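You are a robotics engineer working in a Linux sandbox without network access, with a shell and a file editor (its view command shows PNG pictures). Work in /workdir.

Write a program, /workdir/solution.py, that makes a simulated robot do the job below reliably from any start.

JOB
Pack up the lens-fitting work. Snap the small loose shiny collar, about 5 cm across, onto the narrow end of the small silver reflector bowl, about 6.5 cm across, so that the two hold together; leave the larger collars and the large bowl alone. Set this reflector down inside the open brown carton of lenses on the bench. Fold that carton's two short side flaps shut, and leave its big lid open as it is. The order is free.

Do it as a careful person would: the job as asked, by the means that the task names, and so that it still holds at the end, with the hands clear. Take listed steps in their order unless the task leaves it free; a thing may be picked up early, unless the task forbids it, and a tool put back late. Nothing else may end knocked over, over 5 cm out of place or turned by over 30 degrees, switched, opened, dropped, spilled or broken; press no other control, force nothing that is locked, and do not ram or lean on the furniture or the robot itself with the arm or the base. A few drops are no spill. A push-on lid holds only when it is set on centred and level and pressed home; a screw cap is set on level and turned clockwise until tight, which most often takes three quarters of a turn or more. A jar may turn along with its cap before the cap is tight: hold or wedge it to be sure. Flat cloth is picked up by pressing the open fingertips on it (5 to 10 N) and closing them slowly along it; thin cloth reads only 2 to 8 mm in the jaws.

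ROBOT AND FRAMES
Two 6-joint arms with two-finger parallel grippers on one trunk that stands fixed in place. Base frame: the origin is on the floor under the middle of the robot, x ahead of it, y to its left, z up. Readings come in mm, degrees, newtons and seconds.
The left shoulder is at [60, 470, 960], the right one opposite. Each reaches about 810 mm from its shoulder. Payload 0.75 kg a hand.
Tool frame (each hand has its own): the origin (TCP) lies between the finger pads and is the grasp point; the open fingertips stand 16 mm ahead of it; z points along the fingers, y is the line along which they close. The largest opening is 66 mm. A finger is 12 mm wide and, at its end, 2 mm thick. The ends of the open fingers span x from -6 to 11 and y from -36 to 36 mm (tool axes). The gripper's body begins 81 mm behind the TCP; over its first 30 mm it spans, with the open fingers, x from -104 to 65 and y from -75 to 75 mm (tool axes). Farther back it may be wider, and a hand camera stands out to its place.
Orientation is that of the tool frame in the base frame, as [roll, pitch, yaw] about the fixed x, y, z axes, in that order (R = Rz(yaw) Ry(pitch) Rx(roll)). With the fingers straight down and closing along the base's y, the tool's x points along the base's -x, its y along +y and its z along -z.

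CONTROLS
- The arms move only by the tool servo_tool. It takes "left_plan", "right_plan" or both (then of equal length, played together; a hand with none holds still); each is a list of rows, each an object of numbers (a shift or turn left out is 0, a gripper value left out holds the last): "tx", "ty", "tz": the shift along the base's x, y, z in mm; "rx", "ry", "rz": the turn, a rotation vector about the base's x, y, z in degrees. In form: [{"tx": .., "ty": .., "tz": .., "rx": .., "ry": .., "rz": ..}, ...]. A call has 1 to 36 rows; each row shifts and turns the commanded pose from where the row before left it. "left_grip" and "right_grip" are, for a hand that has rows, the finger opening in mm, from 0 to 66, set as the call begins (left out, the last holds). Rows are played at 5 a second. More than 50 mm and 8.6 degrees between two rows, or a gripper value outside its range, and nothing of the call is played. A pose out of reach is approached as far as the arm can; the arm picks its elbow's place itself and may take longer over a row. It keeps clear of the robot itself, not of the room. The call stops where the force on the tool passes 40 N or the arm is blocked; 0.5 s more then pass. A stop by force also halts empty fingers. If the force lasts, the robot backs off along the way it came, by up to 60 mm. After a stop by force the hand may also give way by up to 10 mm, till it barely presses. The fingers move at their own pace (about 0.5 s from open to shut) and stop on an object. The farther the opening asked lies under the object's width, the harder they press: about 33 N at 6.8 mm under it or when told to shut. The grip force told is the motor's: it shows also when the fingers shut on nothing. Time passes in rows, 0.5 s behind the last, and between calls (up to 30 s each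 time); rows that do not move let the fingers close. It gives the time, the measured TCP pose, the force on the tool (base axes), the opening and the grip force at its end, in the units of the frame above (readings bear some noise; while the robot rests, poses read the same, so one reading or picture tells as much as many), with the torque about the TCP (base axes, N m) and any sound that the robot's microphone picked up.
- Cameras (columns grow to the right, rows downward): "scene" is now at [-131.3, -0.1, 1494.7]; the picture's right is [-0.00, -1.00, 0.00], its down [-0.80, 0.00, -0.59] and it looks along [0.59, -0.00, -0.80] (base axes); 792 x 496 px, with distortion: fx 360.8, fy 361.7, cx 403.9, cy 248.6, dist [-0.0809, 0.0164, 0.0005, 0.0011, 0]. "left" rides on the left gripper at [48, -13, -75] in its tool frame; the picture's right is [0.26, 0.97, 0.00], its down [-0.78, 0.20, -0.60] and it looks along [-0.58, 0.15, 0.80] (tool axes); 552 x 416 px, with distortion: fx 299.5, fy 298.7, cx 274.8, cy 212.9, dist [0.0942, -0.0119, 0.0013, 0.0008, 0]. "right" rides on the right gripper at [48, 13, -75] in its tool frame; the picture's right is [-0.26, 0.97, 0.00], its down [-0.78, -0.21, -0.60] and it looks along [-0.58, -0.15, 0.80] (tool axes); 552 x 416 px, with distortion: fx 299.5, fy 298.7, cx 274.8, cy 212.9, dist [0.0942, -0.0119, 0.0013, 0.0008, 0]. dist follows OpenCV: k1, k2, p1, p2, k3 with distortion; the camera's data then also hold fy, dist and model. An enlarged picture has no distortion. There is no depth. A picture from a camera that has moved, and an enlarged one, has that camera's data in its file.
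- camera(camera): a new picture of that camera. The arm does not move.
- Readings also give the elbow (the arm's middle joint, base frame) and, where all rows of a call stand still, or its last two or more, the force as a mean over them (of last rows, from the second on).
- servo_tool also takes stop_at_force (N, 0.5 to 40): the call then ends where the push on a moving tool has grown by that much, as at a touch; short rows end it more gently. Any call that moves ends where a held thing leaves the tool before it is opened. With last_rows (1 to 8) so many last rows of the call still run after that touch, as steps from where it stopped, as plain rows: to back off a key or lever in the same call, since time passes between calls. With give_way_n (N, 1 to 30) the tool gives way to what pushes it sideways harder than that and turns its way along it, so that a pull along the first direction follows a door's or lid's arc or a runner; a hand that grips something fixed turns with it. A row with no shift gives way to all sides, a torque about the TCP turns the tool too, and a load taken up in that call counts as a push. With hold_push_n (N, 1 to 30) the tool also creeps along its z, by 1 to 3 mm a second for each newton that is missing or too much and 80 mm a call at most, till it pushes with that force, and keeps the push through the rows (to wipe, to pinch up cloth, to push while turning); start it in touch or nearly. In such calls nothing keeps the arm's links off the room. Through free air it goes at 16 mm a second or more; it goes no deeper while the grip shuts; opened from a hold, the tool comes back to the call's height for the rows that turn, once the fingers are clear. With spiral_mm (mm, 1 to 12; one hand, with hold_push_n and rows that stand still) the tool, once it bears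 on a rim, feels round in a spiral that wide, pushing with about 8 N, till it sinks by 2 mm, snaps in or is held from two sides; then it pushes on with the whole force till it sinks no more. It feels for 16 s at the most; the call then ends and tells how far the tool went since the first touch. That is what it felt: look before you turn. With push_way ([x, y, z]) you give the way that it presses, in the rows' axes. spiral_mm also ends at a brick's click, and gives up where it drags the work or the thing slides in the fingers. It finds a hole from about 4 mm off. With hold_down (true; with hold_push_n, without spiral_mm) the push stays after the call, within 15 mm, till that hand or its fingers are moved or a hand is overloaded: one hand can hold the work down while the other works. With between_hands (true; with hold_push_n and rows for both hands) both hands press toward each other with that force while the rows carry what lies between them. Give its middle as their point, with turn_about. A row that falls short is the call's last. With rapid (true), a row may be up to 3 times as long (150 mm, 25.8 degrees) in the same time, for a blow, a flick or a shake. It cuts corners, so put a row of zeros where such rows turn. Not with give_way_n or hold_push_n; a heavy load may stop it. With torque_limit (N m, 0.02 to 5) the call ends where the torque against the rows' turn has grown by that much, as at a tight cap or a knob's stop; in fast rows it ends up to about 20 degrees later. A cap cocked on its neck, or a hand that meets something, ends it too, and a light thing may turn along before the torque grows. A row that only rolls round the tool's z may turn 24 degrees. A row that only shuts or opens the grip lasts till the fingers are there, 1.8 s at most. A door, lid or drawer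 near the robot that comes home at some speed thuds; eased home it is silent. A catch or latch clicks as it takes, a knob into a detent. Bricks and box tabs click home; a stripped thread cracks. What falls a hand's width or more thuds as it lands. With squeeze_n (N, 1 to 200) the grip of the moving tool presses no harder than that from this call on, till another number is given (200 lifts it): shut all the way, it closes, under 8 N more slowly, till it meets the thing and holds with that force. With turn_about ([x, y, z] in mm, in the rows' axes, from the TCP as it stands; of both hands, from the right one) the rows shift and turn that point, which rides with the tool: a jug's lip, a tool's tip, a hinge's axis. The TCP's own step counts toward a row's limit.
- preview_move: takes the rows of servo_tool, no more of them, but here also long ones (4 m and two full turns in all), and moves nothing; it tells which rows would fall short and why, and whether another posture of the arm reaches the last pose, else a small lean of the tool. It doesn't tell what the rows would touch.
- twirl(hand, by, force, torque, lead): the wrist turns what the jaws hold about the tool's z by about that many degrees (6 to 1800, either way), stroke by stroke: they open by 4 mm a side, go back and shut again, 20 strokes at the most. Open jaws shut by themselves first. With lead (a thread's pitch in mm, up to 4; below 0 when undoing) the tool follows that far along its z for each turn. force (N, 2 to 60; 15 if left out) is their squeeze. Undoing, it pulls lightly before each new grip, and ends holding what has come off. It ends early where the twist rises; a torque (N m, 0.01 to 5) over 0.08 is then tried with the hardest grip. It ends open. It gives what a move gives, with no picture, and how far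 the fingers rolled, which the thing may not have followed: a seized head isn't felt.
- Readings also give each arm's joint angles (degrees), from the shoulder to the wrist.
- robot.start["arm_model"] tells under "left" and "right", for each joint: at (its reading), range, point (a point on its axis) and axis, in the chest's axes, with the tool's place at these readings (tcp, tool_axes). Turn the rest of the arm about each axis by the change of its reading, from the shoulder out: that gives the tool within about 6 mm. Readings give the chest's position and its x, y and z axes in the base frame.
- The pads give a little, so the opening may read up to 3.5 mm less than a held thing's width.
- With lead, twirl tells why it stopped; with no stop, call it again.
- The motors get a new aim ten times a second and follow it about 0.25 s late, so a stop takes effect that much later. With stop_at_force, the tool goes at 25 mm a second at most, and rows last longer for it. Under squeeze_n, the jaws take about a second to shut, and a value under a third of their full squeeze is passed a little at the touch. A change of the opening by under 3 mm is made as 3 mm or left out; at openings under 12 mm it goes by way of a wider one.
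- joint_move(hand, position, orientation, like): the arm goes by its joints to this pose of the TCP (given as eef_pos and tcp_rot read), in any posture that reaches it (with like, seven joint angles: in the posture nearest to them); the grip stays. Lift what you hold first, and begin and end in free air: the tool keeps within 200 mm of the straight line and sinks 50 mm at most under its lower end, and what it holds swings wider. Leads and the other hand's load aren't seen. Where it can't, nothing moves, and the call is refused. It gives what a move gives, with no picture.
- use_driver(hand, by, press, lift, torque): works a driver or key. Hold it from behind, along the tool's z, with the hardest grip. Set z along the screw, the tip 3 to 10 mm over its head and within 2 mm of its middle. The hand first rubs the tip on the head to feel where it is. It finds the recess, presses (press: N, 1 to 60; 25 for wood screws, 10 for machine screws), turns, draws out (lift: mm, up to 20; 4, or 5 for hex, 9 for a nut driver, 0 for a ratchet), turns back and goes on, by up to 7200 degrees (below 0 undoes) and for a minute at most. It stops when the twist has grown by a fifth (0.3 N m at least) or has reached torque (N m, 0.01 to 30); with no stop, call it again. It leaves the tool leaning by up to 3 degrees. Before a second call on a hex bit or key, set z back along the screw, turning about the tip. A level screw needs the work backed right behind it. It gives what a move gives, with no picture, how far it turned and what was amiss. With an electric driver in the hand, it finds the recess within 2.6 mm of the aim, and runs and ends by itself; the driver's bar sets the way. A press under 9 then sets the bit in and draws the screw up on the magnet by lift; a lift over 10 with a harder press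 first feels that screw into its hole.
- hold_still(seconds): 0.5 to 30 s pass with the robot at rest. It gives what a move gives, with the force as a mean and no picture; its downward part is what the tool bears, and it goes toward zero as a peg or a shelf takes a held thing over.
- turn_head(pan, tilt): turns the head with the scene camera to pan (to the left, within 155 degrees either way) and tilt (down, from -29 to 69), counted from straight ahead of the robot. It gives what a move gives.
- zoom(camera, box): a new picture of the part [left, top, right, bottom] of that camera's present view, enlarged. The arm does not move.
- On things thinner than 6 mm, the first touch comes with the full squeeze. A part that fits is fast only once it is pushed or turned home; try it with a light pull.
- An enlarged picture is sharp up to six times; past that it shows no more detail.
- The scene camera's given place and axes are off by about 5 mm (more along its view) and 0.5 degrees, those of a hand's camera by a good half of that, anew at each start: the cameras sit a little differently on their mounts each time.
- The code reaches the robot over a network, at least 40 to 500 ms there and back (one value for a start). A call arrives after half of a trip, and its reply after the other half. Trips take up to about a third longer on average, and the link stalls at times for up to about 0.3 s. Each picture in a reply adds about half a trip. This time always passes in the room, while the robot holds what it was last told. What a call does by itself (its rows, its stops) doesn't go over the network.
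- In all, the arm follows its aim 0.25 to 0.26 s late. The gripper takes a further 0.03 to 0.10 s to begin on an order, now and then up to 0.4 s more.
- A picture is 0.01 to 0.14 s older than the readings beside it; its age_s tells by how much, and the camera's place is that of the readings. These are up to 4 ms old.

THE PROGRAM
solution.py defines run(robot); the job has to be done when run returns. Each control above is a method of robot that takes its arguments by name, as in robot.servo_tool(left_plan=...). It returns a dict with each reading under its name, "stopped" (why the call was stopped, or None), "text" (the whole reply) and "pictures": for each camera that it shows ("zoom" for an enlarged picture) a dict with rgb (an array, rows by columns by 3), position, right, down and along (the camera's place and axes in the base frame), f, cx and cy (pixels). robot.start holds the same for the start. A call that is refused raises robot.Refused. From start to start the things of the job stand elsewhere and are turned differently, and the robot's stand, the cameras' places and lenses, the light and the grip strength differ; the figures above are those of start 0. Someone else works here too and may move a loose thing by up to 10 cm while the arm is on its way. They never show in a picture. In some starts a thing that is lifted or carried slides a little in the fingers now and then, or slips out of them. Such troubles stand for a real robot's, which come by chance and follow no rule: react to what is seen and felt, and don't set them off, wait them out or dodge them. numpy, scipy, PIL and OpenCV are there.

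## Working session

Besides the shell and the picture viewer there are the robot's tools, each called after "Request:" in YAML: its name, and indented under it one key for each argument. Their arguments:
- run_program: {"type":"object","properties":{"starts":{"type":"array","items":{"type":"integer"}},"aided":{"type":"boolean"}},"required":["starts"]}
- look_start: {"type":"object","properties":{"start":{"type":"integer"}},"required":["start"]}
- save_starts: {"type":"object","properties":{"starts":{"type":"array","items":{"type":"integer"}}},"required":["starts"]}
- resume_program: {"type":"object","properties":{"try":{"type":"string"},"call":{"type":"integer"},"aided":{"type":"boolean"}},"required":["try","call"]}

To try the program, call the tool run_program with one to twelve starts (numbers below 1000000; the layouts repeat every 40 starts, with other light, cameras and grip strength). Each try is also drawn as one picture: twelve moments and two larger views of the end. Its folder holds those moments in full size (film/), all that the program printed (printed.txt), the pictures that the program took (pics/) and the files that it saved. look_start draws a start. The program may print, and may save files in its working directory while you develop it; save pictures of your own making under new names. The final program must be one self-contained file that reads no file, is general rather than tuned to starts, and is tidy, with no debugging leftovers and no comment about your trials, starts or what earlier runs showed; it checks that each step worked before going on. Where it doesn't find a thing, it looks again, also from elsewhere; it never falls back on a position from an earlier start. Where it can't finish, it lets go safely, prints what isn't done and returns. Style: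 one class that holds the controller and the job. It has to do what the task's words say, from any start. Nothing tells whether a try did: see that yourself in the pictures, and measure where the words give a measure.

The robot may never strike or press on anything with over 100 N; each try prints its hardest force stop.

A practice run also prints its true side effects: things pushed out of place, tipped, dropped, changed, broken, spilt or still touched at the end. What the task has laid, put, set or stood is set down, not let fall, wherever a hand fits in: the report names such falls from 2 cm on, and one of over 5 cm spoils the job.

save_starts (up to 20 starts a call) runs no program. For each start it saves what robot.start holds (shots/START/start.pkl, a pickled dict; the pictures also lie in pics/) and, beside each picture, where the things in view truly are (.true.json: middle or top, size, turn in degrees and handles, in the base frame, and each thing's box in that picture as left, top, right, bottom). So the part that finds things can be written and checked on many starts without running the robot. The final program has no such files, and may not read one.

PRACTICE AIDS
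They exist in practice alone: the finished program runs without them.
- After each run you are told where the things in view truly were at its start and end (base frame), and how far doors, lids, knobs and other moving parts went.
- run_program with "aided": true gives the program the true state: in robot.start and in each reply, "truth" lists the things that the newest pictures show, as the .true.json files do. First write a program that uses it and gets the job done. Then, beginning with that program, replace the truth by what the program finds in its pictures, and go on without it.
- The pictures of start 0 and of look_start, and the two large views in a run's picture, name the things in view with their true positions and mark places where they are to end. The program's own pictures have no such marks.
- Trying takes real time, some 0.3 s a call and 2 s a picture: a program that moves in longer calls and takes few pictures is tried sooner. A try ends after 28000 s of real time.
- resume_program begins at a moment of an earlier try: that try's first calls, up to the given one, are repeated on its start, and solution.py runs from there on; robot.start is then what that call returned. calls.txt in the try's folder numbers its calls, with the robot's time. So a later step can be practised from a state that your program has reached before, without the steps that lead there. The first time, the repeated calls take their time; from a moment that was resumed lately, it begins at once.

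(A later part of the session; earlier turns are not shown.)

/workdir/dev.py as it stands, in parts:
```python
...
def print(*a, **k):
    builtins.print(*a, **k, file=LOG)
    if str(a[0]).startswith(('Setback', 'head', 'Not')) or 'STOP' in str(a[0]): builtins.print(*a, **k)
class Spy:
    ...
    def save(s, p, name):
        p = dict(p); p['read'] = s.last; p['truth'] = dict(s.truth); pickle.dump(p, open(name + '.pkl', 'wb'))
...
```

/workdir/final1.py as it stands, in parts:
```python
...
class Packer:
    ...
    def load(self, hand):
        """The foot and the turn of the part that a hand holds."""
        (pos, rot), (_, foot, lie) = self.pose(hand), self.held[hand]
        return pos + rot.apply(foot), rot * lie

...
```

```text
truly, at the start (base frame, mm): reflector bowl middle [645.0, 304.0, 776.0], turned 95.0 degrees; lens carton top [512.0, -118.0, 764.0], turned -90.0 degrees; right dust flap middle [478.0, -305.0, 870.0], turned to 196.1 degrees (shut 0.0, open 190.0); left dust flap middle [545.0, 71.0, 869.0], turned to 193.4 degrees (shut 0.0, open 190.0); lens carton lid middle [380.0, -94.0, 819.0], turned to 232.2 degrees (shut 0.0, open 190.0); tuck flap middle [313.0, -83.0, 754.0], turned to 38.0 degrees (shut 0.0, open 100.0); lens carton middle [512.0, -117.0, 820.0], turned -100.0 degrees; electric screwdriver middle [576.0, -455.0, 1085.0], turned -60.0 degrees; tissue paper middle [484.0, -99.0, 786.0], its own corners [[460.0, -70.0, 779.0], [457.0, -125.0, 792.0], [507.0, -127.0, 796.0], [510.0, -72.0, 780.0]], 100% lying open; tissue paper middle [520.0, -160.0, 793.0], its own corners [[477.0, -144.0, 793.0], [494.0, -198.0, 792.0], [562.0, -175.0, 791.0], [545.0, -122.0, 793.0]], 100% lying open; tissue paper middle [523.0, -216.0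, 794.0], its own corners [[487.0, -186.0, 799.0], [480.0, -237.0, 788.0], [559.0, -242.0, 778.0], [566.0, -195.0, 800.0]], 94% lying open; tissue paper middle [520.0, -210.0, 790.0], its own corners [[475.0, -186.0, 798.0], [481.0, -232.0, 770.0], [565.0, -235.0, 785.0], [559.0, -179.0, 788.0]], 92% lying open; yellow screwdriver middle [612.0, 791.0, 771.0], turned 12.0 degrees; right torque collar middle [575.0, -455.0, 971.0], turned to 60.0 degrees (shut 0.0, open 200.0); lens middle [561.0, -151.0, 790.0], turned -21.0 degrees; lens middle [561.0, -154.0, 787.0], turned -67.0 degrees
truly, at the end (base frame, mm): reflector bowl middle [534.0, -164.0, 809.0], turned -172.0 degrees; right dust flap middle [493.0, -222.0, 882.0], turned to -0.0 degrees (shut 0.0, open 190.0); left dust flap middle [530.0, -12.0, 880.0], turned to -0.0 degrees (shut 0.0, open 190.0); right direction switch middle [554.0, -468.0, 1143.0], slid to -0.0 (shut 0.0, open 10.0); electric screwdriver middle [576.0, -455.0, 1085.0], turned -60.0 degrees; right start lever middle [588.0, -476.0, 1057.0], turned to -0.0 degrees (shut 0.0, open 4.0); right torque collar middle [575.0, -455.0, 971.0], turned to 60.0 degrees (shut 0.0, open 200.0); right driver bit middle [575.0, -455.0, 917.0], turned to -0.0 degrees (shut 0.0, open 360.0); tissue paper middle [514.0, -365.0, 762.0], its own corners [[474.0, -346.0, 762.0], [495.0, -405.0, 762.0], [553.0, -383.0, 762.0], [532.0, -325.0, 762.0]], 100% lying open
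truly, parts that move: right dust flap turns from 0 (shut) to 190 (open) degrees: 196.1 at the start, -0 to 197.5 on the way, -0 at the end; left dust flap turns from 0 (shut) to 190 (open) degrees: 193.4 at the start, -0 to 193.4 on the way, -0 at the end; lens carton lid turns from 0 (shut) to 190 (open) degrees: 232.2 at the start, 232.2 to 234 on the way, 234 at the end; tuck flap turns from 0 (shut) to 100 (open) degrees: 38 at the start, 38 to 38.3 on the way, 38.3 at the end; right torque collar turns from 0 (shut) to 200 (open) degrees: 60 at the start, 60 to 60 on the way, 60 at the end; right driver bit turns from 0 (shut) to 360 (open) degrees: -0 at the start, -0 to -0 on the way, -0 at the end; right direction switch slides from 0 (shut) to 10 (open) mm: -0 at the start, -0 to -0 on the way, -0 at the end; right start lever turns from 0 (shut) to 4 (open) degrees: -0 at the start, -0 to -0 on the way, -0 at the end
Setback: the bowl is not where it was seen

start 150: the program ran to its end; ended at 539 s after 305 calls; force stops 0; side effects: none; picture: runs/031_start150/film.png
truly, at the start (base frame, mm): reflector bowl middle [659.0, 329.0, 776.0], turned -84.0 degrees; lens carton top [462.0, -68.0, 764.0], turned -90.0 degrees; right dust flap middle [428.0, -255.0, 870.0], turned to 196.1 degrees (shut 0.0, open 190.0); left dust flap middle [495.0, 121.0, 869.0], turned to 193.4 degrees (shut 0.0, open 190.0); lens carton lid middle [330.0, -44.0, 819.0], turned to 232.2 degrees (shut 0.0, open 190.0); tuck flap middle [263.0, -33.0, 754.0], turned to 38.0 degrees (shut 0.0, open 100.0); lens carton middle [462.0, -68.0, 820.0], turned -100.0 degrees; tissue paper middle [434.0, -50.0, 786.0], its own corners [[410.0, -20.0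, 779.0], [407.0, -75.0, 792.0], [457.0, -77.0, 796.0], [460.0, -22.0, 780.0]], 100% lying open; tissue paper middle [470.0, -110.0, 793.0], its own corners [[427.0, -94.0, 793.0], [444.0, -148.0, 792.0], [512.0, -126.0, 791.0], [495.0, -72.0, 793.0]], 100% lying open; tissue paper middle [470.0, -160.0, 790.0], its own corners [[425.0, -136.0, 798.0], [431.0, -182.0, 770.0], [515.0, -185.0, 785.0], [509.0, -129.0, 788.0]], 92% lying open; tissue paper middle [473.0, -166.0, 794.0], its own corners [[437.0, -136.0, 799.0], [430.0, -187.0, 788.0], [509.0, -192.0, 778.0], [516.0, -146.0, 800.0]], 94% lying open; tissue paper middle [487.0, -25.0, 786.0], its own corners [[444.0, 13.0, 784.0], [438.0, -47.0, 800.0], [531.0, -63.0, 790.0], [538.0, 1.0, 785.0]], 96% lying open; tissue paper middle [494.0, -26.0, 790.0], its own corners [[489.0, 25.0, 788.0], [442.0, -23.0, 790.0], [500.0, -75.0, 793.0], [546.0, -30.0, 785.0]], 99% lying open; tissue paper middle [488.0, -20.0, 782.0], its own corners [[432.0, -7.0, 778.0], [463.0, -66.0, 799.0], [545.0, -35.0, 784.0], [514.0, 29.0, 774.0]], 99% lying open; lens middle [511.0, -101.0, 790.0], turned -21.0 degrees; lens middle [511.0, -104.0, 787.0], turned -67.0 degrees
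truly, at the end (base frame, mm): reflector bowl middle [486.0, -116.0, 809.0], turned 17.0 degrees; right dust flap middle [443.0, -172.0, 882.0], turned to -0.0 degrees (shut 0.0, open 190.0); left dust flap middle [480.0, 38.0, 880.0], turned to -0.0 degrees (shut 0.0, open 190.0); right direction switch middle [504.0, -418.0, 1143.0], slid to -0.0 (shut 0.0, open 10.0); electric screwdriver middle [526.0, -405.0, 1085.0], turned -60.0 degrees; right start lever middle [538.0, -426.0, 1057.0], turned to -0.0 degrees (shut 0.0, open 4.0); right torque collar middle [525.0, -405.0, 971.0], turned to 60.0 degrees (shut 0.0, open 200.0); right driver bit middle [524.0, -405.0, 917.0], turned to -0.0 degrees (shut 0.0, open 360.0); tissue paper middle [463.0, -315.0, 762.0], its own corners [[424.0, -296.0, 762.0], [445.0, -355.0, 762.0], [503.0, -333.0, 762.0], [482.0, -275.0, 762.0]], 100% lying open; tissue paper middle [510.0, 256.0, 762.0], its own corners [[501.0, 253.0, 764.0], [506.0, 247.0, 760.0], [519.0, 258.0, 760.0], [513.0, 265.0, 760.0]], 100% lying open
truly, parts that move: right dust flap turns from 0 (shut) to 190 (open) degrees: 196.1 at the start, -0 to 197.7 on the way, -0 at the end; left dust flap turns from 0 (shut) to 190 (open) degrees: 193.4 at the start, -0 to 193.4 on the way, -0 at the end; lens carton lid turns from 0 (shut) to 190 (open) degrees: 232.2 at the start, 232.2 to 234.3 on the way, 234.3 at the end; tuck flap turns from 0 (shut) to 100 (open) degrees: 38 at the start, 38 to 38 on the way, 38 at the end; right direction switch slides from 0 (shut) to 10 (open) mm: -0 at the start, -0 to -0 on the way, -0 at the end; right torque collar turns from 0 (shut) to 200 (open) degrees: 60 at the start, 60 to 60 on the way, 60 at the end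; right driver bit turns from 0 (shut) to 360 (open) degrees: -0 at the start, -0 to -0 on the way, -0 at the end; right start lever turns from 0 (shut) to 4 (open) degrees: -0 at the start, -0 to -0 on the way, -0 at the end

start 151: the program ran to its end; ended at 528 s after 324 calls; force stops 0; side effects: none; picture: runs/031_start151/film.png
truly, at the start (base frame, mm): reflector bowl middle [571.0, 178.0, 776.0], turned 93.0 degrees; lens carton top [462.0, -68.0, 764.0], turned -90.0 degrees; right dust flap middle [428.0, -255.0, 870.0], turned to 196.1 degrees (shut 0.0, open 190.0); left dust flap middle [495.0, 121.0, 869.0], turned to 193.4 degrees (shut 0.0, open 190.0); lens carton lid middle [330.0, -44.0, 819.0], turned to 232.2 degrees (shut 0.0, open 190.0); lens middle [407.0, -135.0, 784.0], turned -87.0 degrees; tuck flap middle [263.0, -33.0, 754.0], turned to 38.0 degrees (shut 0.0, open 100.0); lens carton middle [462.0, -68.0, 820.0], turned -100.0 degrees; tissue paper middle [434.0, -50.0, 786.0], its own corners [[410.0, -20.0, 779.0], [407.0, -75.0, 792.0], [457.0, -77.0, 796.0], [460.0, -22.0, 780.0]], 100% lying open; tissue paper middle [470.0, -110.0, 793.0], its own corners [[427.0, -94.0, 793.0], [444.0, -148.0, 792.0], [512.0, -126.0, 791.0], [495.0, -72.0, 793.0]], 100% lying open; right direction switch middle [504.0, -418.0, 1143.0], slid to -0.0 (shut 0.0, open 10.0); tissue paper middle [473.0, -166.0, 794.0], its own corners [[437.0, -136.0, 799.0], [430.0, -187.0, 788.0], [509.0, -192.0, 778.0], [516.0, -146.0, 800.0]], 94% lying open; tissue paper middle [470.0, -160.0, 790.0], its own corners [[425.0, -136.0, 798.0], [431.0, -182.0, 770.0], [515.0, -185.0, 785.0], [509.0, -129.0, 788.0]], 92% lying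 open; electric screwdriver middle [526.0, -405.0, 1085.0], turned -60.0 degrees; tissue paper middle [487.0, -25.0, 786.0], its own corners [[444.0, 13.0, 784.0], [438.0, -47.0, 800.0], [531.0, -63.0, 790.0], [538.0, 1.0, 785.0]], 96% lying open; tissue paper middle [494.0, -26.0, 790.0], its own corners [[489.0, 25.0, 788.0], [442.0, -23.0, 790.0], [500.0, -75.0, 793.0], [546.0, -30.0, 785.0]], 99% lying open
truly, at the end (base frame, mm): reflector bowl middle [487.0, -94.0, 809.0], turned -171.0 degrees; right dust flap middle [444.0, -171.0, 882.0], turned to -0.0 degrees (shut 0.0, open 190.0); left dust flap middle [480.0, 39.0, 880.0], turned to -0.0 degrees (shut 0.0, open 190.0); right direction switch middle [504.0, -418.0, 1143.0], slid to -0.0 (shut 0.0, open 10.0); electric screwdriver middle [526.0, -405.0, 1085.0], turned -60.0 degrees; right start lever middle [538.0, -426.0, 1057.0], turned to -0.0 degrees (shut 0.0, open 4.0); right torque collar middle [525.0, -405.0, 971.0], turned to 60.0 degrees (shut 0.0, open 200.0); right driver bit middle [524.0, -405.0, 917.0], turned to -0.0 degrees (shut 0.0, open 360.0); tissue paper middle [463.0, -315.0, 762.0], its own corners [[424.0, -296.0, 762.0], [445.0, -355.0, 762.0], [503.0, -333.0, 762.0], [482.0, -275.0, 762.0]], 100% lying open
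truly, parts that move: right dust flap turns from 0 (shut) to 190 (open) degrees: 196.1 at the start, -0 to 197.6 on the way, -0 at the end; left dust flap turns from 0 (shut) to 190 (open) degrees: 193.4 at the start, -0 to 193.4 on the way, -0 at the end; lens carton lid turns from 0 (shut) to 190 (open) degrees: 232.2 at the start, 232.2 to 234.1 on the way, 234.1 at the end; tuck flap turns from 0 (shut) to 100 (open) degrees: 38 at the start, 38 to 38 on the way, 38 at the end; right direction switch slides from 0 (shut) to 10 (open) mm: -0 at the start, -0 to -0 on the way, -0 at the end; right torque collar turns from 0 (shut) to 200 (open) degrees: 60 at the start, 60 to 60 on the way, 60 at the end; right driver bit turns from 0 (shut) to 360 (open) degrees: -0 at the start, -0 to -0 on the way, -0 at the end; right start lever turns from 0 (shut) to 4 (open) degrees: -0 at the start, -0 to -0 on the way, -0 at the end

start 152: the program ran to its end; ended at 512 s after 342 calls; force stops 0; side effects: none; picture: runs/031_start152/film.png
truly, at the start (base frame, mm): reflector bowl middle [619.0, 175.0, 776.0], turned -8.0 degrees; lens carton top [462.0, -68.0, 764.0], turned -90.0 degrees; right dust flap middle [428.0, -255.0, 870.0], turned to 196.1 degrees (shut 0.0, open 190.0); left dust flap middle [495.0, 121.0, 869.0], turned to 193.4 degrees (shut 0.0, open 190.0); lens carton lid middle [330.0, -44.0, 819.0], turned to 232.2 degrees (shut 0.0, open 190.0); lens middle [405.0, -134.0, 790.0], turned -83.0 degrees; lens middle [407.0, -134.0, 787.0], turned -76.0 degrees; tuck flap middle [263.0, -33.0, 754.0], turned to 38.0 degrees (shut 0.0, open 100.0); lens carton middle [462.0, -68.0, 820.0], turned -100.0 degrees;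 tissue paper middle [434.0, -50.0, 786.0], its own corners [[410.0, -20.0, 779.0], [407.0, -75.0, 792.0], [457.0, -77.0, 796.0], [460.0, -22.0, 780.0]], 100% lying open; tissue paper middle [470.0, -110.0, 793.0], its own corners [[427.0, -94.0, 793.0], [444.0, -148.0, 792.0], [512.0, -126.0, 791.0], [495.0, -72.0, 793.0]], 100% lying open; tissue paper middle [473.0, -166.0, 794.0], its own corners [[437.0, -136.0, 799.0], [430.0, -187.0, 788.0], [509.0, -192.0, 778.0], [516.0, -146.0, 800.0]], 94% lying open; tissue paper middle [470.0, -160.0, 790.0], its own corners [[425.0, -136.0, 798.0], [431.0, -182.0, 770.0], [515.0, -185.0, 785.0], [509.0, -129.0, 788.0]], 92% lying open; right direction switch middle [504.0, -418.0, 1143.0], slid to -0.0 (shut 0.0, open 10.0); yellow screwdriver middle [562.0, 841.0, 771.0], turned 12.0 degrees; electric screwdriver middle [526.0, -405.0, 1085.0], turned -60.0 degrees
truly, at the end (base frame, mm): reflector bowl middle [488.0, -96.0, 809.0], turned -170.0 degrees; right dust flap middle [444.0, -171.0, 882.0], turned to -0.0 degrees (shut 0.0, open 190.0); left dust flap middle [481.0, 39.0, 880.0], turned to -0.0 degrees (shut 0.0, open 190.0); right direction switch middle [504.0, -418.0, 1143.0], slid to -0.0 (shut 0.0, open 10.0); electric screwdriver middle [526.0, -405.0, 1085.0], turned -60.0 degrees; right start lever middle [538.0, -426.0, 1057.0], turned to -0.0 degrees (shut 0.0, open 4.0); right torque collar middle [525.0, -405.0, 971.0], turned to 60.0 degrees (shut 0.0, open 200.0); right driver bit middle [524.0, -405.0, 917.0], turned to -0.0 degrees (shut 0.0, open 360.0); tissue paper middle [463.0, -315.0, 762.0], its own corners [[424.0, -296.0, 762.0], [445.0, -355.0, 762.0], [503.0, -333.0, 762.0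], [482.0, -275.0, 762.0]], 100% lying open
truly, parts that move: right dust flap turns from 0 (shut) to 190 (open) degrees: 196.1 at the start, -0 to 197.5 on the way, -0 at the end; left dust flap turns from 0 (shut) to 190 (open) degrees: 193.4 at the start, -0 to 193.4 on the way, -0 at the end; lens carton lid turns from 0 (shut) to 190 (open) degrees: 232.2 at the start, 232.2 to 234 on the way, 234 at the end; tuck flap turns from 0 (shut) to 100 (open) degrees: 38 at the start, 38 to 38.3 on the way, 38.3 at the end; right direction switch slides from 0 (shut) to 10 (open) mm: -0 at the start, -0 to -0 on the way, -0 at the end; right torque collar turns from 0 (shut) to 200 (open) degrees: 60 at the start, 60 to 60 on the way, 60 at the end; right driver bit turns from 0 (shut) to 360 (open) degrees: -0 at the start, -0 to -0 on the way, -0 at the end; right start lever turns from 0 (shut) to 4 (open) degrees: -0 at the start, -0 to -0 on the way, -0 at the end
Setback: the bowl was not found

start 154: the program ran to its end; ended at 469 s after 324 calls; force stops 0; side effects: none; picture: runs/031_start154/film.png
truly, at the start (base frame, mm): reflector bowl middle [702.0, 198.0, 776.0], turned -68.0 degrees; lens carton top [462.0, -68.0, 764.0], turned -90.0 degrees; right dust flap middle [428.0, -255.0, 870.0], turned to 196.1 degrees (shut 0.0, open 190.0); left dust flap middle [495.0, 121.0, 869.0], turned to 193.4 degrees (shut 0.0, open 190.0); lens carton lid middle [330.0, -44.0, 819.0], turned to 232.2 degrees (shut 0.0, open 190.0); tuck flap middle [263.0, -33.0, 754.0], turned to 38.0 degrees (shut 0.0, open 100.0); lens carton middle [462.0, -68.0, 820.0], turned -100.0 degrees; tissue paper middle [434.0, -50.0, 786.0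], its own corners [[410.0, -20.0, 779.0], [407.0, -75.0, 792.0], [457.0, -77.0, 796.0], [460.0, -22.0, 780.0]], 100% lying open; tissue paper middle [470.0, -110.0, 793.0], its own corners [[427.0, -94.0, 793.0], [444.0, -148.0, 792.0], [512.0, -126.0, 791.0], [495.0, -72.0, 793.0]], 100% lying open; tissue paper middle [470.0, -160.0, 790.0], its own corners [[425.0, -136.0, 798.0], [431.0, -182.0, 770.0], [515.0, -185.0, 785.0], [509.0, -129.0, 788.0]], 92% lying open; tissue paper middle [473.0, -166.0, 794.0], its own corners [[437.0, -136.0, 799.0], [430.0, -187.0, 788.0], [509.0, -192.0, 778.0], [516.0, -146.0, 800.0]], 94% lying open; tissue paper middle [487.0, -25.0, 786.0], its own corners [[444.0, 13.0, 784.0], [438.0, -47.0, 800.0], [531.0, -63.0, 790.0], [538.0, 1.0, 785.0]], 96% lying open; tissue paper middle [494.0, -26.0, 790.0], its own corners [[489.0, 25.0, 788.0], [442.0, -23.0, 790.0], [500.0, -75.0, 793.0], [546.0, -30.0, 785.0]], 99% lying open; lens middle [511.0, -101.0, 790.0], turned -21.0 degrees; tissue paper middle [488.0, -20.0, 782.0], its own corners [[432.0, -7.0, 778.0], [463.0, -66.0, 799.0], [545.0, -35.0, 784.0], [514.0, 29.0, 774.0]], 99% lying open; lens middle [511.0, -104.0, 787.0], turned -67.0 degrees
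truly, at the end (base frame, mm): reflector bowl middle [476.0, -129.0, 809.0], turned 2.0 degrees; right dust flap middle [443.0, -172.0, 882.0], turned to -0.0 degrees (shut 0.0, open 190.0); left dust flap middle [480.0, 39.0, 880.0], turned to -0.0 degrees (shut 0.0, open 190.0); right direction switch middle [504.0, -418.0, 1143.0], slid to -0.0 (shut 0.0, open 10.0); electric screwdriver middle [526.0, -405.0, 1085.0], turned -60.0 degrees; right start lever middle [538.0, -426.0, 1057.0], turned to -0.0 degrees (shut 0.0, open 4.0); right torque collar middle [525.0, -405.0, 971.0], turned to 60.0 degrees (shut 0.0, open 200.0); right driver bit middle [524.0, -405.0, 917.0], turned to -0.0 degrees (shut 0.0, open 360.0); tissue paper middle [463.0, -315.0, 762.0], its own corners [[424.0, -296.0, 762.0], [445.0, -355.0, 762.0], [503.0, -333.0, 762.0], [482.0, -275.0, 762.0]], 100% lying open
truly, parts that move: right dust flap turns from 0 (shut) to 190 (open) degrees: 196.1 at the start, -0 to 197.6 on the way, -0 at the end; left dust flap turns from 0 (shut) to 190 (open) degrees: 193.4 at the start, -0 to 193.4 on the way, -0 at the end; lens carton lid turns from 0 (shut) to 190 (open) degrees: 232.2 at the start, 232.2 to 234 on the way, 234 at the end; tuck flap turns from 0 (shut) to 100 (open) degrees: 38 at the start, 38 to 38 on the way, 38 at the end; right direction switch slides from 0 (shut) to 10 (open) mm: -0 at the start, -0 to -0 on the way, -0 at the end; right torque collar turns from 0 (shut) to 200 (open) degrees: 60 at the start, 60 to 60 on the way, 60 at the end; right driver bit turns from 0 (shut) to 360 (open) degrees: -0 at the start, -0 to -0 on the way, -0 at the end; right start lever turns from 0 (shut) to 4 (open) degrees: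 -0 at the start, -0 to -0 on the way, -0 at the end

start 156: the program ran to its end; ended at 435 s after 307 calls; force stops 0; side effects: none; picture: runs/031_start156/film.png
truly, at the start (base frame, mm): reflector bowl middle [646.0, 267.0, 776.0], turned 100.0 degrees; lens carton top [412.0, -18.0, 764.0], turned -90.0 degrees; right dust flap middle [378.0, -205.0, 870.0], turned to 196.1 degrees (shut 0.0, open 190.0); left dust flap middle [445.0, 171.0, 869.0], turned to 193.4 degrees (shut 0.0, open 190.0); lens carton lid middle [280.0, 6.0, 819.0], turned to 232.2 degrees (shut 0.0, open 190.0); lens middle [355.0, -84.0, 790.0], turned -83.0 degrees; lens middle [357.0, -84.0, 787.0], turned -76.0 degrees; lens middle [357.0, -85.0, 784.0], turned -87.0 degrees; lens middle [355.0, -84.0, 781.0], turned -23.0 degrees; lens middle [365.0, -35.0, 787.0], turned -73.0 degrees; lens middle [339.0, -129.0, 779.0], turned -59.0 degrees; lens middle [365.0, -37.0, 784.0], turned -78.0 degrees; lens middle [356.0, -85.0, 778.0], turned -66.0 degrees; lens middle [356.0, -83.0, 775.0], turned -82.0 degrees; lens middle [340.0, -132.0, 776.0], turned -60.0 degrees; lens carton middle [412.0, -18.0, 820.0], turned -100.0 degrees
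truly, at the end (base frame, mm): reflector bowl middle [427.0, -74.0, 809.0], turned -168.0 degrees; lens carton top [412.0, -15.0, 764.0], turned -90.0 degrees; right dust flap middle [392.0, -119.0, 882.0], turned to -0.0 degrees (shut 0.0, open 190.0); left dust flap middle [431.0, 91.0, 880.0], turned to -0.0 degrees (shut 0.0, open 190.0); right direction switch middle [454.0, -368.0, 1143.0], slid to -0.0 (shut 0.0, open 10.0); electric screwdriver middle [476.0, -355.0, 1085.0], turned -60.0 degrees; right start lever middle [488.0, -376.0, 1057.0], turned to -0.0 degrees (shut 0.0, open 4.0); right torque collar middle [475.0, -355.0, 971.0], turned to 60.0 degrees (shut 0.0, open 200.0); right driver bit middle [474.0, -355.0, 917.0], turned to -0.0 degrees (shut 0.0, open 360.0); tissue paper middle [414.0, -265.0, 762.0], its own corners [[374.0, -246.0, 762.0], [395.0, -305.0, 762.0], [453.0, -283.0, 762.0], [432.0, -225.0, 762.0]], 100% lying open; tissue paper middle [460.0, 306.0, 762.0], its own corners [[451.0, 303.0, 764.0], [456.0, 297.0, 760.0], [469.0, 308.0, 760.0], [463.0, 315.0, 760.0]], 100% lying open
truly, parts that move: right dust flap turns from 0 (shut) to 190 (open) degrees: 196.1 at the start, -0 to 197.2 on the way, -0 at the end; left dust flap turns from 0 (shut) to 190 (open) degrees: 193.4 at the start, -0 to 193.4 on the way, -0 at the end; lens carton lid turns from 0 (shut) to 190 (open) degrees: 232.2 at the start, 232.2 to 233.7 on the way, 233.7 at the end; right direction switch slides from 0 (shut) to 10 (open) mm: -0 at the start, -0 to -0 on the way, -0 at the end; right torque collar turns from 0 (shut) to 200 (open) degrees: 60 at the start, 60 to 60 on the way, 60 at the end; right driver bit turns from 0 (shut) to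 360 (open) degrees: -0 at the start, -0 to -0 on the way, -0 at the end; right start lever turns from 0 (shut) to 4 (open) degrees: -0 at the start, -0 to -0 on the way, -0 at the end
Setback: the bowl is not where it was seen
Setback: the bowl slipped out of the left hand

start 157: the program ran to its end; ended at 543 s after 372 calls; force stops 0; side effects: none; picture: runs/031_start157/film.png
truly, at the start (base frame, mm): reflector bowl middle [538.0, 216.0, 776.0], turned 168.0 degrees; lens carton top [412.0, -68.0, 764.0], turned -90.0 degrees; right dust flap middle [378.0, -255.0, 870.0], turned to 196.1 degrees (shut 0.0, open 190.0); left dust flap middle [445.0, 121.0, 869.0], turned to 193.4 degrees (shut 0.0, open 190.0); lens carton lid middle [280.0, -44.0, 819.0], turned to 232.2 degrees (shut 0.0, open 190.0); lens middle [355.0, -134.0, 790.0], turned -83.0 degrees; lens middle [357.0, -134.0, 787.0], turned -76.0 degrees; lens middle [365.0, -85.0, 787.0], turned -73.0 degrees; lens middle [357.0, -135.0, 784.0], turned -87.0 degrees; lens middle [365.0, -87.0, 784.0], turned -78.0 degrees; lens middle [355.0, -134.0, 781.0], turned -23.0 degrees; lens carton middle [412.0, -68.0, 820.0], turned -100.0 degrees; lens middle [366.0, -85.0, 781.0], turned -77.0 degrees; lens middle [356.0, -135.0, 778.0], turned -66.0 degrees; lens middle [365.0, -86.0, 778.0], turned -4.0 degrees; lens middle [356.0, -133.0, 775.0], turned -82.0 degrees
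truly, at the end (base frame, mm): reflector bowl middle [436.0, -108.0, 809.0], turned 8.0 degrees; lens carton top [412.0, -68.0, 764.0], turned -90.0 degrees; right dust flap middle [393.0, -172.0, 882.0], turned to -0.0 degrees (shut 0.0, open 190.0); left dust flap middle [430.0, 39.0, 880.0], turned to -0.0 degrees (shut 0.0, open 190.0); right direction switch middle [454.0, -418.0, 1143.0], slid to -0.0 (shut 0.0, open 10.0); electric screwdriver middle [476.0, -405.0, 1085.0], turned -60.0 degrees; right start lever middle [488.0, -426.0, 1057.0], turned to -0.0 degrees (shut 0.0, open 4.0); right torque collar middle [475.0, -405.0, 971.0], turned to 60.0 degrees (shut 0.0, open 200.0); right driver bit middle [474.0, -405.0, 917.0], turned to -0.0 degrees (shut 0.0, open 360.0); tissue paper middle [413.0, -315.0, 762.0], its own corners [[374.0, -296.0, 762.0], [395.0, -355.0, 762.0], [453.0, -333.0, 762.0], [432.0, -275.0, 762.0]], 100% lying open; tissue paper middle [460.0, 256.0, 762.0], its own corners [[451.0, 253.0, 764.0], [456.0, 247.0, 760.0], [469.0, 258.0, 760.0], [463.0, 265.0, 760.0]], 100% lying open; tissue paper middle [422.0, -166.0, 793.0], its own corners [[386.0, -136.0, 799.0], [378.0, -187.0, 789.0], [457.0, -193.0, 778.0], [465.0, -145.0, 796.0]], 96% lying open; lens middle [357.0, -133.0, 787.0], turned -76.0 degrees; tissue paper middle [418.0, -159.0, 789.0], its own corners [[373.0, -136.0, 795.0], [379.0, -183.0, 772.0], [463.0, -184.0, 784.0], [457.0, -127.0, 788.0]], 93% lying open; lens middle [356.0, -133.0, 781.0], turned -23.0 degrees; lens middle [356.0, -133.0, 775.0], turned -82.0 degrees
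truly, parts that move: right dust flap turns from 0 (shut) to 190 (open) degrees: 196.1 at the start, -0 to 197.4 on the way, -0 at the end; left dust flap turns from 0 (shut) to 190 (open) degrees: 193.4 at the start, -0 to 193.4 on the way, -0 at the end; lens carton lid turns from 0 (shut) to 190 (open) degrees: 232.2 at the start, 232.2 to 233.9 on the way, 233.9 at the end; right direction switch slides from 0 (shut) to 10 (open) mm: -0 at the start, -0 to -0 on the way, -0 at the end; right torque collar turns from 0 (shut) to 200 (open) degrees: 60 at the start, 60 to 60 on the way, 60 at the end; right driver bit turns from 0 (shut) to 360 (open) degrees: -0 at the start, -0 to -0 on the way, -0 at the end; right start lever turns from 0 (shut) to 4 (open) degrees: -0 at the start, -0 to -0 on the way, -0 at the end
Setback: the collar could not be centred over the bowl

start 159: the program ran to its end; ended at 468 s after 312 calls; force stops 0; side effects: none; picture: runs/031_start159/film.png
truly, at the start (base frame, mm): reflector bowl middle [545.0, 206.0, 776.0], turned -2.0 degrees; lens carton top [462.0, -68.0, 764.0], turned -90.0 degrees; right dust flap middle [428.0, -255.0, 870.0], turned to 196.1 degrees (shut 0.0, open 190.0); left dust flap middle [495.0, 121.0, 869.0], turned to 193.4 degrees (shut 0.0, open 190.0); lens carton lid middle [330.0, -44.0, 819.0], turned to 232.2 degrees (shut 0.0, open 190.0); lens middle [405.0, -134.0, 790.0], turned -83.0 degrees; lens middle [407.0, -134.0, 787.0], turned -76.0 degrees; lens middle [415.0, -85.0, 787.0], turned -73.0 degrees; lens middle [416.0, -85.0, 781.0], turned -77.0 degrees; lens carton middle [462.0, -68.0, 820.0], turned -100.0 degrees; tuck flap middle [263.0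, -33.0, 754.0], turned to 38.0 degrees (shut 0.0, open 100.0); tissue paper middle [434.0, -50.0, 786.0], its own corners [[410.0, -20.0, 779.0], [407.0, -75.0, 792.0], [457.0, -77.0, 796.0], [460.0, -22.0, 780.0]], 100% lying open; tissue paper middle [470.0, -110.0, 793.0], its own corners [[427.0, -94.0, 793.0], [444.0, -148.0, 792.0], [512.0, -126.0, 791.0], [495.0, -72.0, 793.0]], 100% lying open; tissue paper middle [470.0, -160.0, 790.0], its own corners [[425.0, -136.0, 798.0], [431.0, -182.0, 770.0], [515.0, -185.0, 785.0], [509.0, -129.0, 788.0]], 92% lying open; tissue paper middle [473.0, -166.0, 794.0], its own corners [[437.0, -136.0, 799.0], [430.0, -187.0, 788.0], [509.0, -192.0, 778.0], [516.0, -146.0, 800.0]], 94% lying open; tissue paper middle [487.0, -25.0, 786.0], its own corners [[444.0, 13.0, 784.0], [438.0, -47.0, 800.0], [531.0, -63.0, 790.0], [538.0, 1.0, 785.0]], 96% lying open
truly, at the end (base frame, mm): reflector bowl middle [487.0, -105.0, 809.0], turned 2.0 degrees; right dust flap middle [443.0, -172.0, 882.0], turned to -0.0 degrees (shut 0.0, open 190.0); left dust flap middle [480.0, 38.0, 880.0], turned to -0.0 degrees (shut 0.0, open 190.0); right direction switch middle [504.0, -418.0, 1143.0], slid to -0.0 (shut 0.0, open 10.0); electric screwdriver middle [526.0, -405.0, 1085.0], turned -60.0 degrees; right start lever middle [538.0, -426.0, 1057.0], turned to -0.0 degrees (shut 0.0, open 4.0); right torque collar middle [525.0, -405.0, 971.0], turned to 60.0 degrees (shut 0.0, open 200.0); right driver bit middle [524.0, -405.0, 917.0], turned to -0.0 degrees (shut 0.0, open 360.0); tissue paper middle [463.0, -315.0, 762.0], its own corners [[424.0, -296.0, 762.0], [445.0, -355.0, 762.0], [503.0, -333.0, 762.0], [482.0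, -275.0, 762.0]], 100% lying open; tissue paper middle [510.0, 256.0, 762.0], its own corners [[501.0, 253.0, 764.0], [506.0, 247.0, 760.0], [519.0, 258.0, 760.0], [513.0, 265.0, 760.0]], 100% lying open
truly, parts that move: right dust flap turns from 0 (shut) to 190 (open) degrees: 196.1 at the start, -0 to 197.5 on the way, -0 at the end; left dust flap turns from 0 (shut) to 190 (open) degrees: 193.4 at the start, -0 to 193.4 on the way, -0 at the end; lens carton lid turns from 0 (shut) to 190 (open) degrees: 232.2 at the start, 232.2 to 234 on the way, 234 at the end; tuck flap turns from 0 (shut) to 100 (open) degrees: 38 at the start, 38 to 38 on the way, 38 at the end; right direction switch slides from 0 (shut) to 10 (open) mm: -0 at the start, -0 to -0 on the way, -0 at the end; right torque collar turns from 0 (shut) to 200 (open) degrees: 60 at the start, 60 to 60 on the way, 60 at the end; right driver bit turns from 0 (shut) to 360 (open) degrees: -0 at the start, -0 to -0 on the way, -0 at the end; right start lever turns from 0 (shut) to 4 (open) degrees: -0 at the start, -0 to -0 on the way, -0 at the end

start 120: the program ran to its end; ended at 400 s after 305 calls; force stops 0; side effects: none; picture: runs/031_start120/film.png
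truly, at the start (base frame, mm): reflector bowl middle [622.0, 203.0, 776.0], turned 97.0 degrees; lens carton top [462.0, -68.0, 764.0], turned -90.0 degrees; right dust flap middle [428.0, -255.0, 870.0], turned to 196.1 degrees (shut 0.0, open 190.0); left dust flap middle [495.0, 121.0, 869.0], turned to 193.4 degrees (shut 0.0, open 190.0); lens carton lid middle [330.0, -44.0, 819.0], turned to 232.2 degrees (shut 0.0, open 190.0); lens middle [405.0, -134.0, 790.0], turned -83.0 degrees; lens middle [407.0, -134.0, 787.0], turned -76.0 degrees; lens middle [407.0, -135.0, 784.0], turned -87.0 degrees; lens middle [389.0, -179.0, 779.0], turned -59.0 degrees; lens middle [405.0, -134.0, 781.0], turned -23.0 degrees; lens middle [390.0, -182.0, 776.0], turned -60.0 degrees; lens middle [406.0, -135.0, 778.0], turned -66.0 degrees; lens middle [415.0, -85.0, 787.0], turned -73.0 degrees; lens middle [406.0, -133.0, 775.0], turned -82.0 degrees; lens middle [415.0, -87.0, 784.0], turned -78.0 degrees; lens middle [408.0, -136.0, 772.0], turned -88.0 degrees
truly, at the end (base frame, mm): reflector bowl middle [484.0, -103.0, 809.0], turned -168.0 degrees; right dust flap middle [445.0, -168.0, 882.0], turned to -0.0 degrees (shut 0.0, open 190.0); left dust flap middle [482.0, 42.0, 880.0], turned to -0.0 degrees (shut 0.0, open 190.0); right direction switch middle [504.0, -418.0, 1143.0], slid to -0.0 (shut 0.0, open 10.0); electric screwdriver middle [526.0, -405.0, 1085.0], turned -60.0 degrees; right start lever middle [538.0, -426.0, 1057.0], turned to -0.0 degrees (shut 0.0, open 4.0); right torque collar middle [525.0, -405.0, 971.0], turned to 60.0 degrees (shut 0.0, open 200.0); right driver bit middle [524.0, -405.0, 917.0], turned to -0.0 degrees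 (shut 0.0, open 360.0); tissue paper middle [463.0, -315.0, 762.0], its own corners [[424.0, -296.0, 762.0], [445.0, -355.0, 762.0], [503.0, -333.0, 762.0], [482.0, -275.0, 762.0]], 100% lying open; tissue paper middle [510.0, 256.0, 762.0], its own corners [[501.0, 253.0, 764.0], [506.0, 247.0, 760.0], [519.0, 258.0, 760.0], [513.0, 265.0, 760.0]], 100% lying open
truly, parts that move: right dust flap turns from 0 (shut) to 190 (open) degrees: 196.1 at the start, -0 to 197.2 on the way, -0 at the end; left dust flap turns from 0 (shut) to 190 (open) degrees: 193.4 at the start, -0 to 193.4 on the way, -0 at the end; lens carton lid turns from 0 (shut) to 190 (open) degrees: 232.2 at the start, 232.2 to 232.9 on the way, 232.9 at the end; right direction switch slides from 0 (shut) to 10 (open) mm: -0 at the start, -0 to -0 on the way, -0 at the end; right torque collar turns from 0 (shut) to 200 (open) degrees: 60 at the start, 60 to 60 on the way, 60 at the end; right driver bit turns from 0 (shut) to 360 (open) degrees: -0 at the start, -0 to -0 on the way, -0 at the end; right start lever turns from 0 (shut) to 4 (open) degrees: -0 at the start, -0 to -0 on the way, -0 at the end
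```

```bash
cd /workdir && for d in runs/031_*; do echo "== $d: $(cat $d/printed.txt | tr '\n' '|')  snaps: $(grep -c snap $d/calls.txt)"; done; ls runs/031_start152; ls runs/031_start152/pics | head; head -20 runs/031_start152/calls.txt | cut -c1-220
```

```text
== runs/031_start120:   snaps: 0
== runs/031_start144: Setback: the bowl is not where it was seen|  snaps: 0
== runs/031_start146:   snaps: 0
== runs/031_start148:   snaps: 0
== runs/031_start149: Setback: the bowl is not where it was seen|  snaps: 0
== runs/031_start150:   snaps: 0
== runs/031_start151:   snaps: 0
== runs/031_start152: Setback: the bowl was not found|  snaps: 0
== runs/031_start154:   snaps: 0
== runs/031_start156: Setback: the bowl is not where it was seen|Setback: the bowl slipped out of the left hand|  snaps: 0
== runs/031_start157: Setback: the collar could not be centred over the bowl|  snaps: 0
== runs/031_start159:   snaps: 0
calls.txt
film
film.png
pics
printed.txt
solution.py
000_left.json
000_left.png
000_right.json
000_right.png
000_scene.json
000_scene.png
007_scene.json
007_scene.png
008_zoom.json
008_zoom.png
1 1.3 s servo_tool
2 5.5 s servo_tool
3 9.6 s servo_tool
4 10.9 s turn_head
5 11.1 s camera
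6 11.4 s zoom
7 13.6 s zoom
8 14.2 s zoom
9 16.3 s zoom
10 20.0 s servo_tool
11 22.3 s servo_tool
12 22.5 s zoom
13 22.9 s zoom
14 25.8 s servo_tool
15 27.9 s servo_tool
16 31.9 s servo_tool
17 32.1 s zoom
18 32.7 s zoom
19 33.2 s zoom
20 39.7 s servo_tool
```

View /workdir/runs/031_start146/film.png

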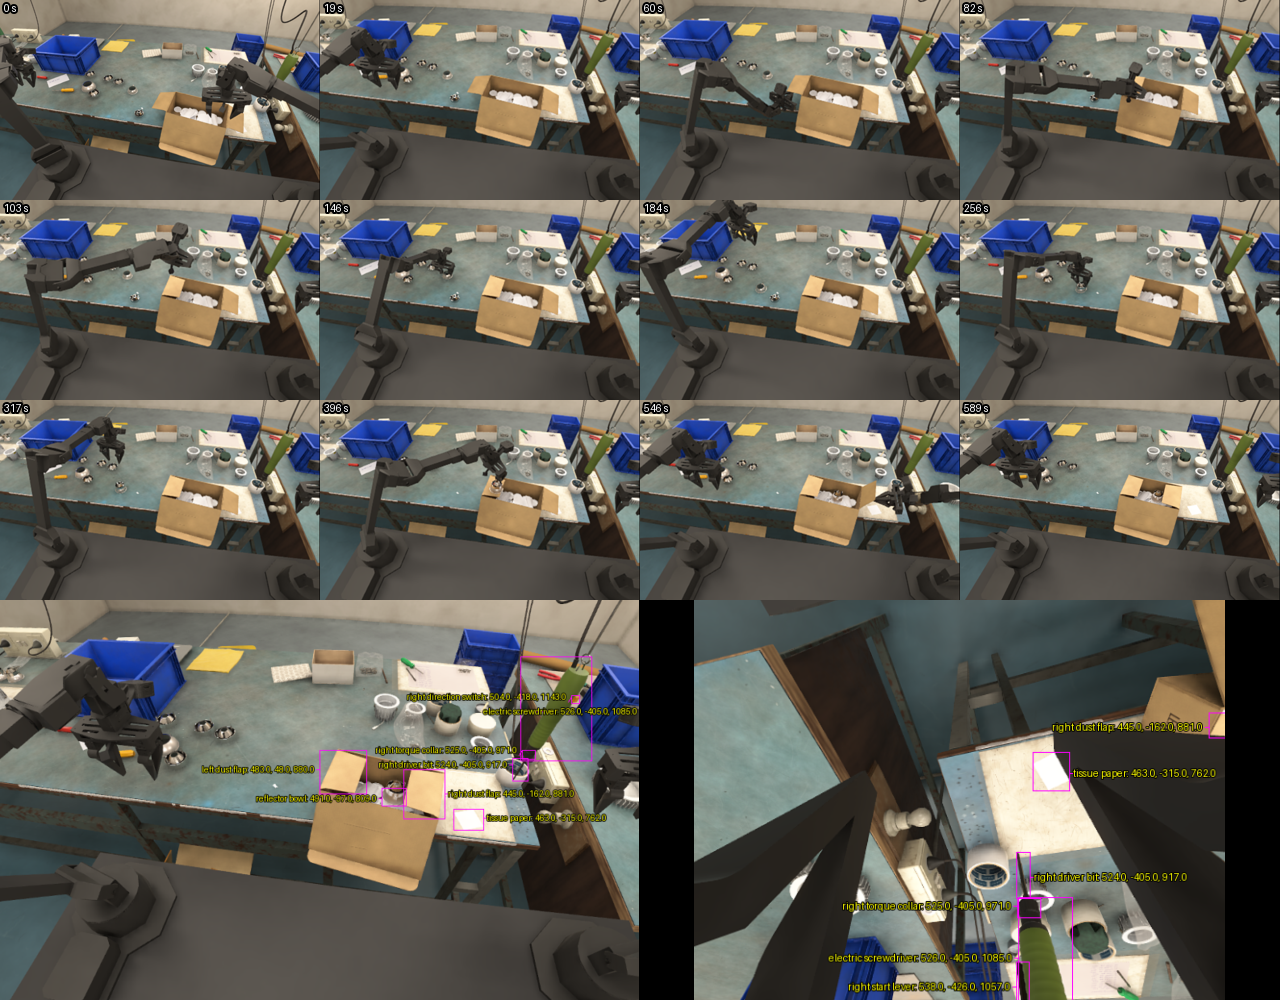

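```bash
cd /workdir && cat runs/031_start152/pics/008_zoom.json; cat > endpics.py <<'EOF'
# montage of the last close head zoom of each run: endpics.py 'NNN*'
import sys,glob,json,numpy as np
from PIL import Image,ImageDraw
runs=sorted(sum((glob.glob('runs/'+a) for a in sys.argv[1:]),[]));ims=[]
for d in runs:
    best=None
    for f in sorted(glob.glob(d+'/pics/*_zoom.json')):
        j=json.load(open(f));fx=j.get('f') or j.get('fx')
        if j['position'][2]>1400 and fx>2500: best=f
    im=Image.open(best[:-4]+'png').convert('RGB');w,h=im.size
    im=im.crop(((w-h)//2,0,(w+h)//2,h)).resize((250,250));ImageDraw.Draw(im).text((4,4),d.split('start')[1]+' '+best.split('/')[-1][:3],fill='red');ims.append(im)
c=6 if len(ims)>4 else len(ims);M=Image.new('RGB',(250*c,250*((len(ims)+c-1)//c)))
for i,im in enumerate(ims): M.paste(im,(250*(i%c),250*(i//c)))
M.save('v/end.png')
EOF
python3 endpics.py '031*'
```

```text
{"position": [-128.4, 10.9, 1499.5], "right": [0.1376, -0.9905, 0.0], "down": [-0.758, -0.1053, -0.6438], "along": [0.6376, 0.0886, -0.7652], "f": 349.0, "cx": 406.4, "cy": 250.2, "age_s": 0.02}
```

View /workdir/v/end.png

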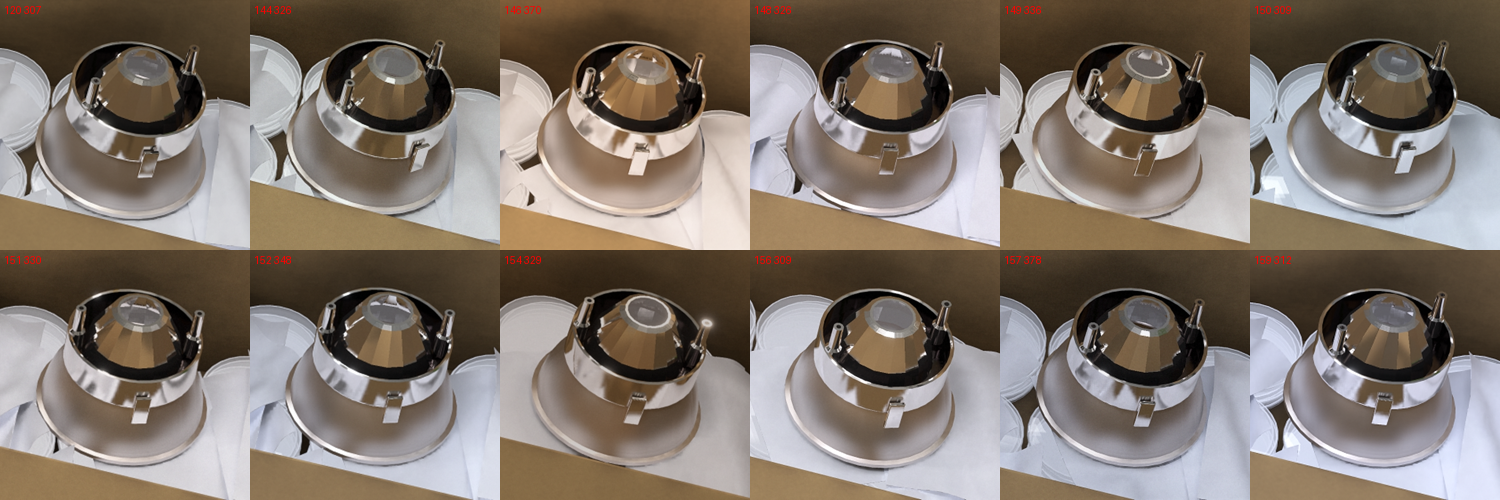

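```bash
cd /workdir; cat > pl.py <<'EOF'
# list pictures of a run: pl.py RUN from to
import sys,glob,json,numpy as np
d='runs/'+sys.argv[1];a,b=int(sys.argv[2]),int(sys.argv[3])
for f in sorted(glob.glob(d+'/pics/*.json')):
    n=int(f.split('/')[-1][:3])
    if a<=n<=b and 'true' not in f:
        j=json.load(open(f));print(f.split('/')[-1][:-5],np.round(j['position']),round(j.get('f',0)))
EOF
python3 pl.py 031_start152 30 125 | paste - - - | cut -c1-170
```

```text
071_zoom [-128.   11. 1500.] 1116	073_zoom [-128.   11. 1500.] 1116	074_zoom [-128.   11. 1500.] 1171
075_zoom [-128.   11. 1500.] 1023	077_zoom [-128.   11. 1500.] 4778	078_zoom [-128.   11. 1500.] 1171
079_zoom [-128.   11. 1500.] 1023	080_zoom [-128.   11. 1500.] 4718	089_zoom [533. 208. 876.] 492
092_zoom [536. 207. 855.] 438	098_zoom [548. 200. 848.] 400	103_zoom [466. 391. 842.] 401
117_zoom [-128.   11. 1500.] 1116	118_zoom [-128.   11. 1500.] 1171	119_zoom [-128.   11. 1500.] 1023
120_zoom [-128.   11. 1500.] 4621	121_zoom [-128.   11. 1500.] 4577	123_zoom [-128.   11. 1500.] 1059
124_zoom [-128.   11. 1500.] 4789	125_zoom [-128.   11. 1500.] 4789	
```

```bash
cd /workdir && python3 pl.py 031_start152 125 175 | paste - - - | cut -c1-170; cat > pm.py <<'EOF'
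# montage of pictures of a run: pm.py RUN cols width n n n
import sys
from PIL import Image,ImageDraw
import glob
d='runs/'+sys.argv[1];c,W=int(sys.argv[2]),int(sys.argv[3]);H=int(W*.72);ns=sys.argv[4:]
M=Image.new('RGB',(W*c,H*((len(ns)+c-1)//c)))
for i,n in enumerate(ns):
    im=Image.open(glob.glob(d+'/pics/%03d_*.png'%int(n))[0]).convert('RGB');im.thumbnail((W,H));ImageDraw.Draw(im).text((4,4),n,fill='red');M.paste(im,(W*(i%c),H*(i//c)))
M.save('v/pm.png')
EOF
```

```text
125_zoom [-128.   11. 1500.] 4789	126_zoom [-128.   11. 1500.] 1041	127_zoom [-128.   11. 1500.] 4473
128_zoom [-128.   11. 1500.] 4461	131_zoom [437. 250. 949.] 405	132_zoom [437. 250. 949.] 1226
133_zoom [437. 250. 949.] 1304	137_zoom [318. 304. 974.] 415	138_zoom [318. 304. 974.] 1427
140_zoom [318. 304. 974.] 1240	142_zoom [452. 379. 965.] 410	143_zoom [452. 379. 965.] 1075
144_zoom [453. 379. 965.] 1361	150_zoom [-128.   11. 1500.] 1116	151_zoom [-128.   11. 1500.] 1171
152_zoom [-128.   11. 1500.] 1023	153_zoom [-128.   11. 1500.] 4736	155_zoom [-128.   11. 1500.] 1171
156_zoom [-128.   11. 1500.] 1023	157_zoom [-128.   11. 1500.] 4718	161_zoom [489. 358. 904.] 496
166_zoom [417. 242. 902.] 483	169_zoom [417. 242. 880.] 420	
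```

```bash
cd /workdir && python3 pm.py 031_start152 4 400 103 119 120 121 131 137 142 143 152 153 161 166
```

```text
(no output)
```

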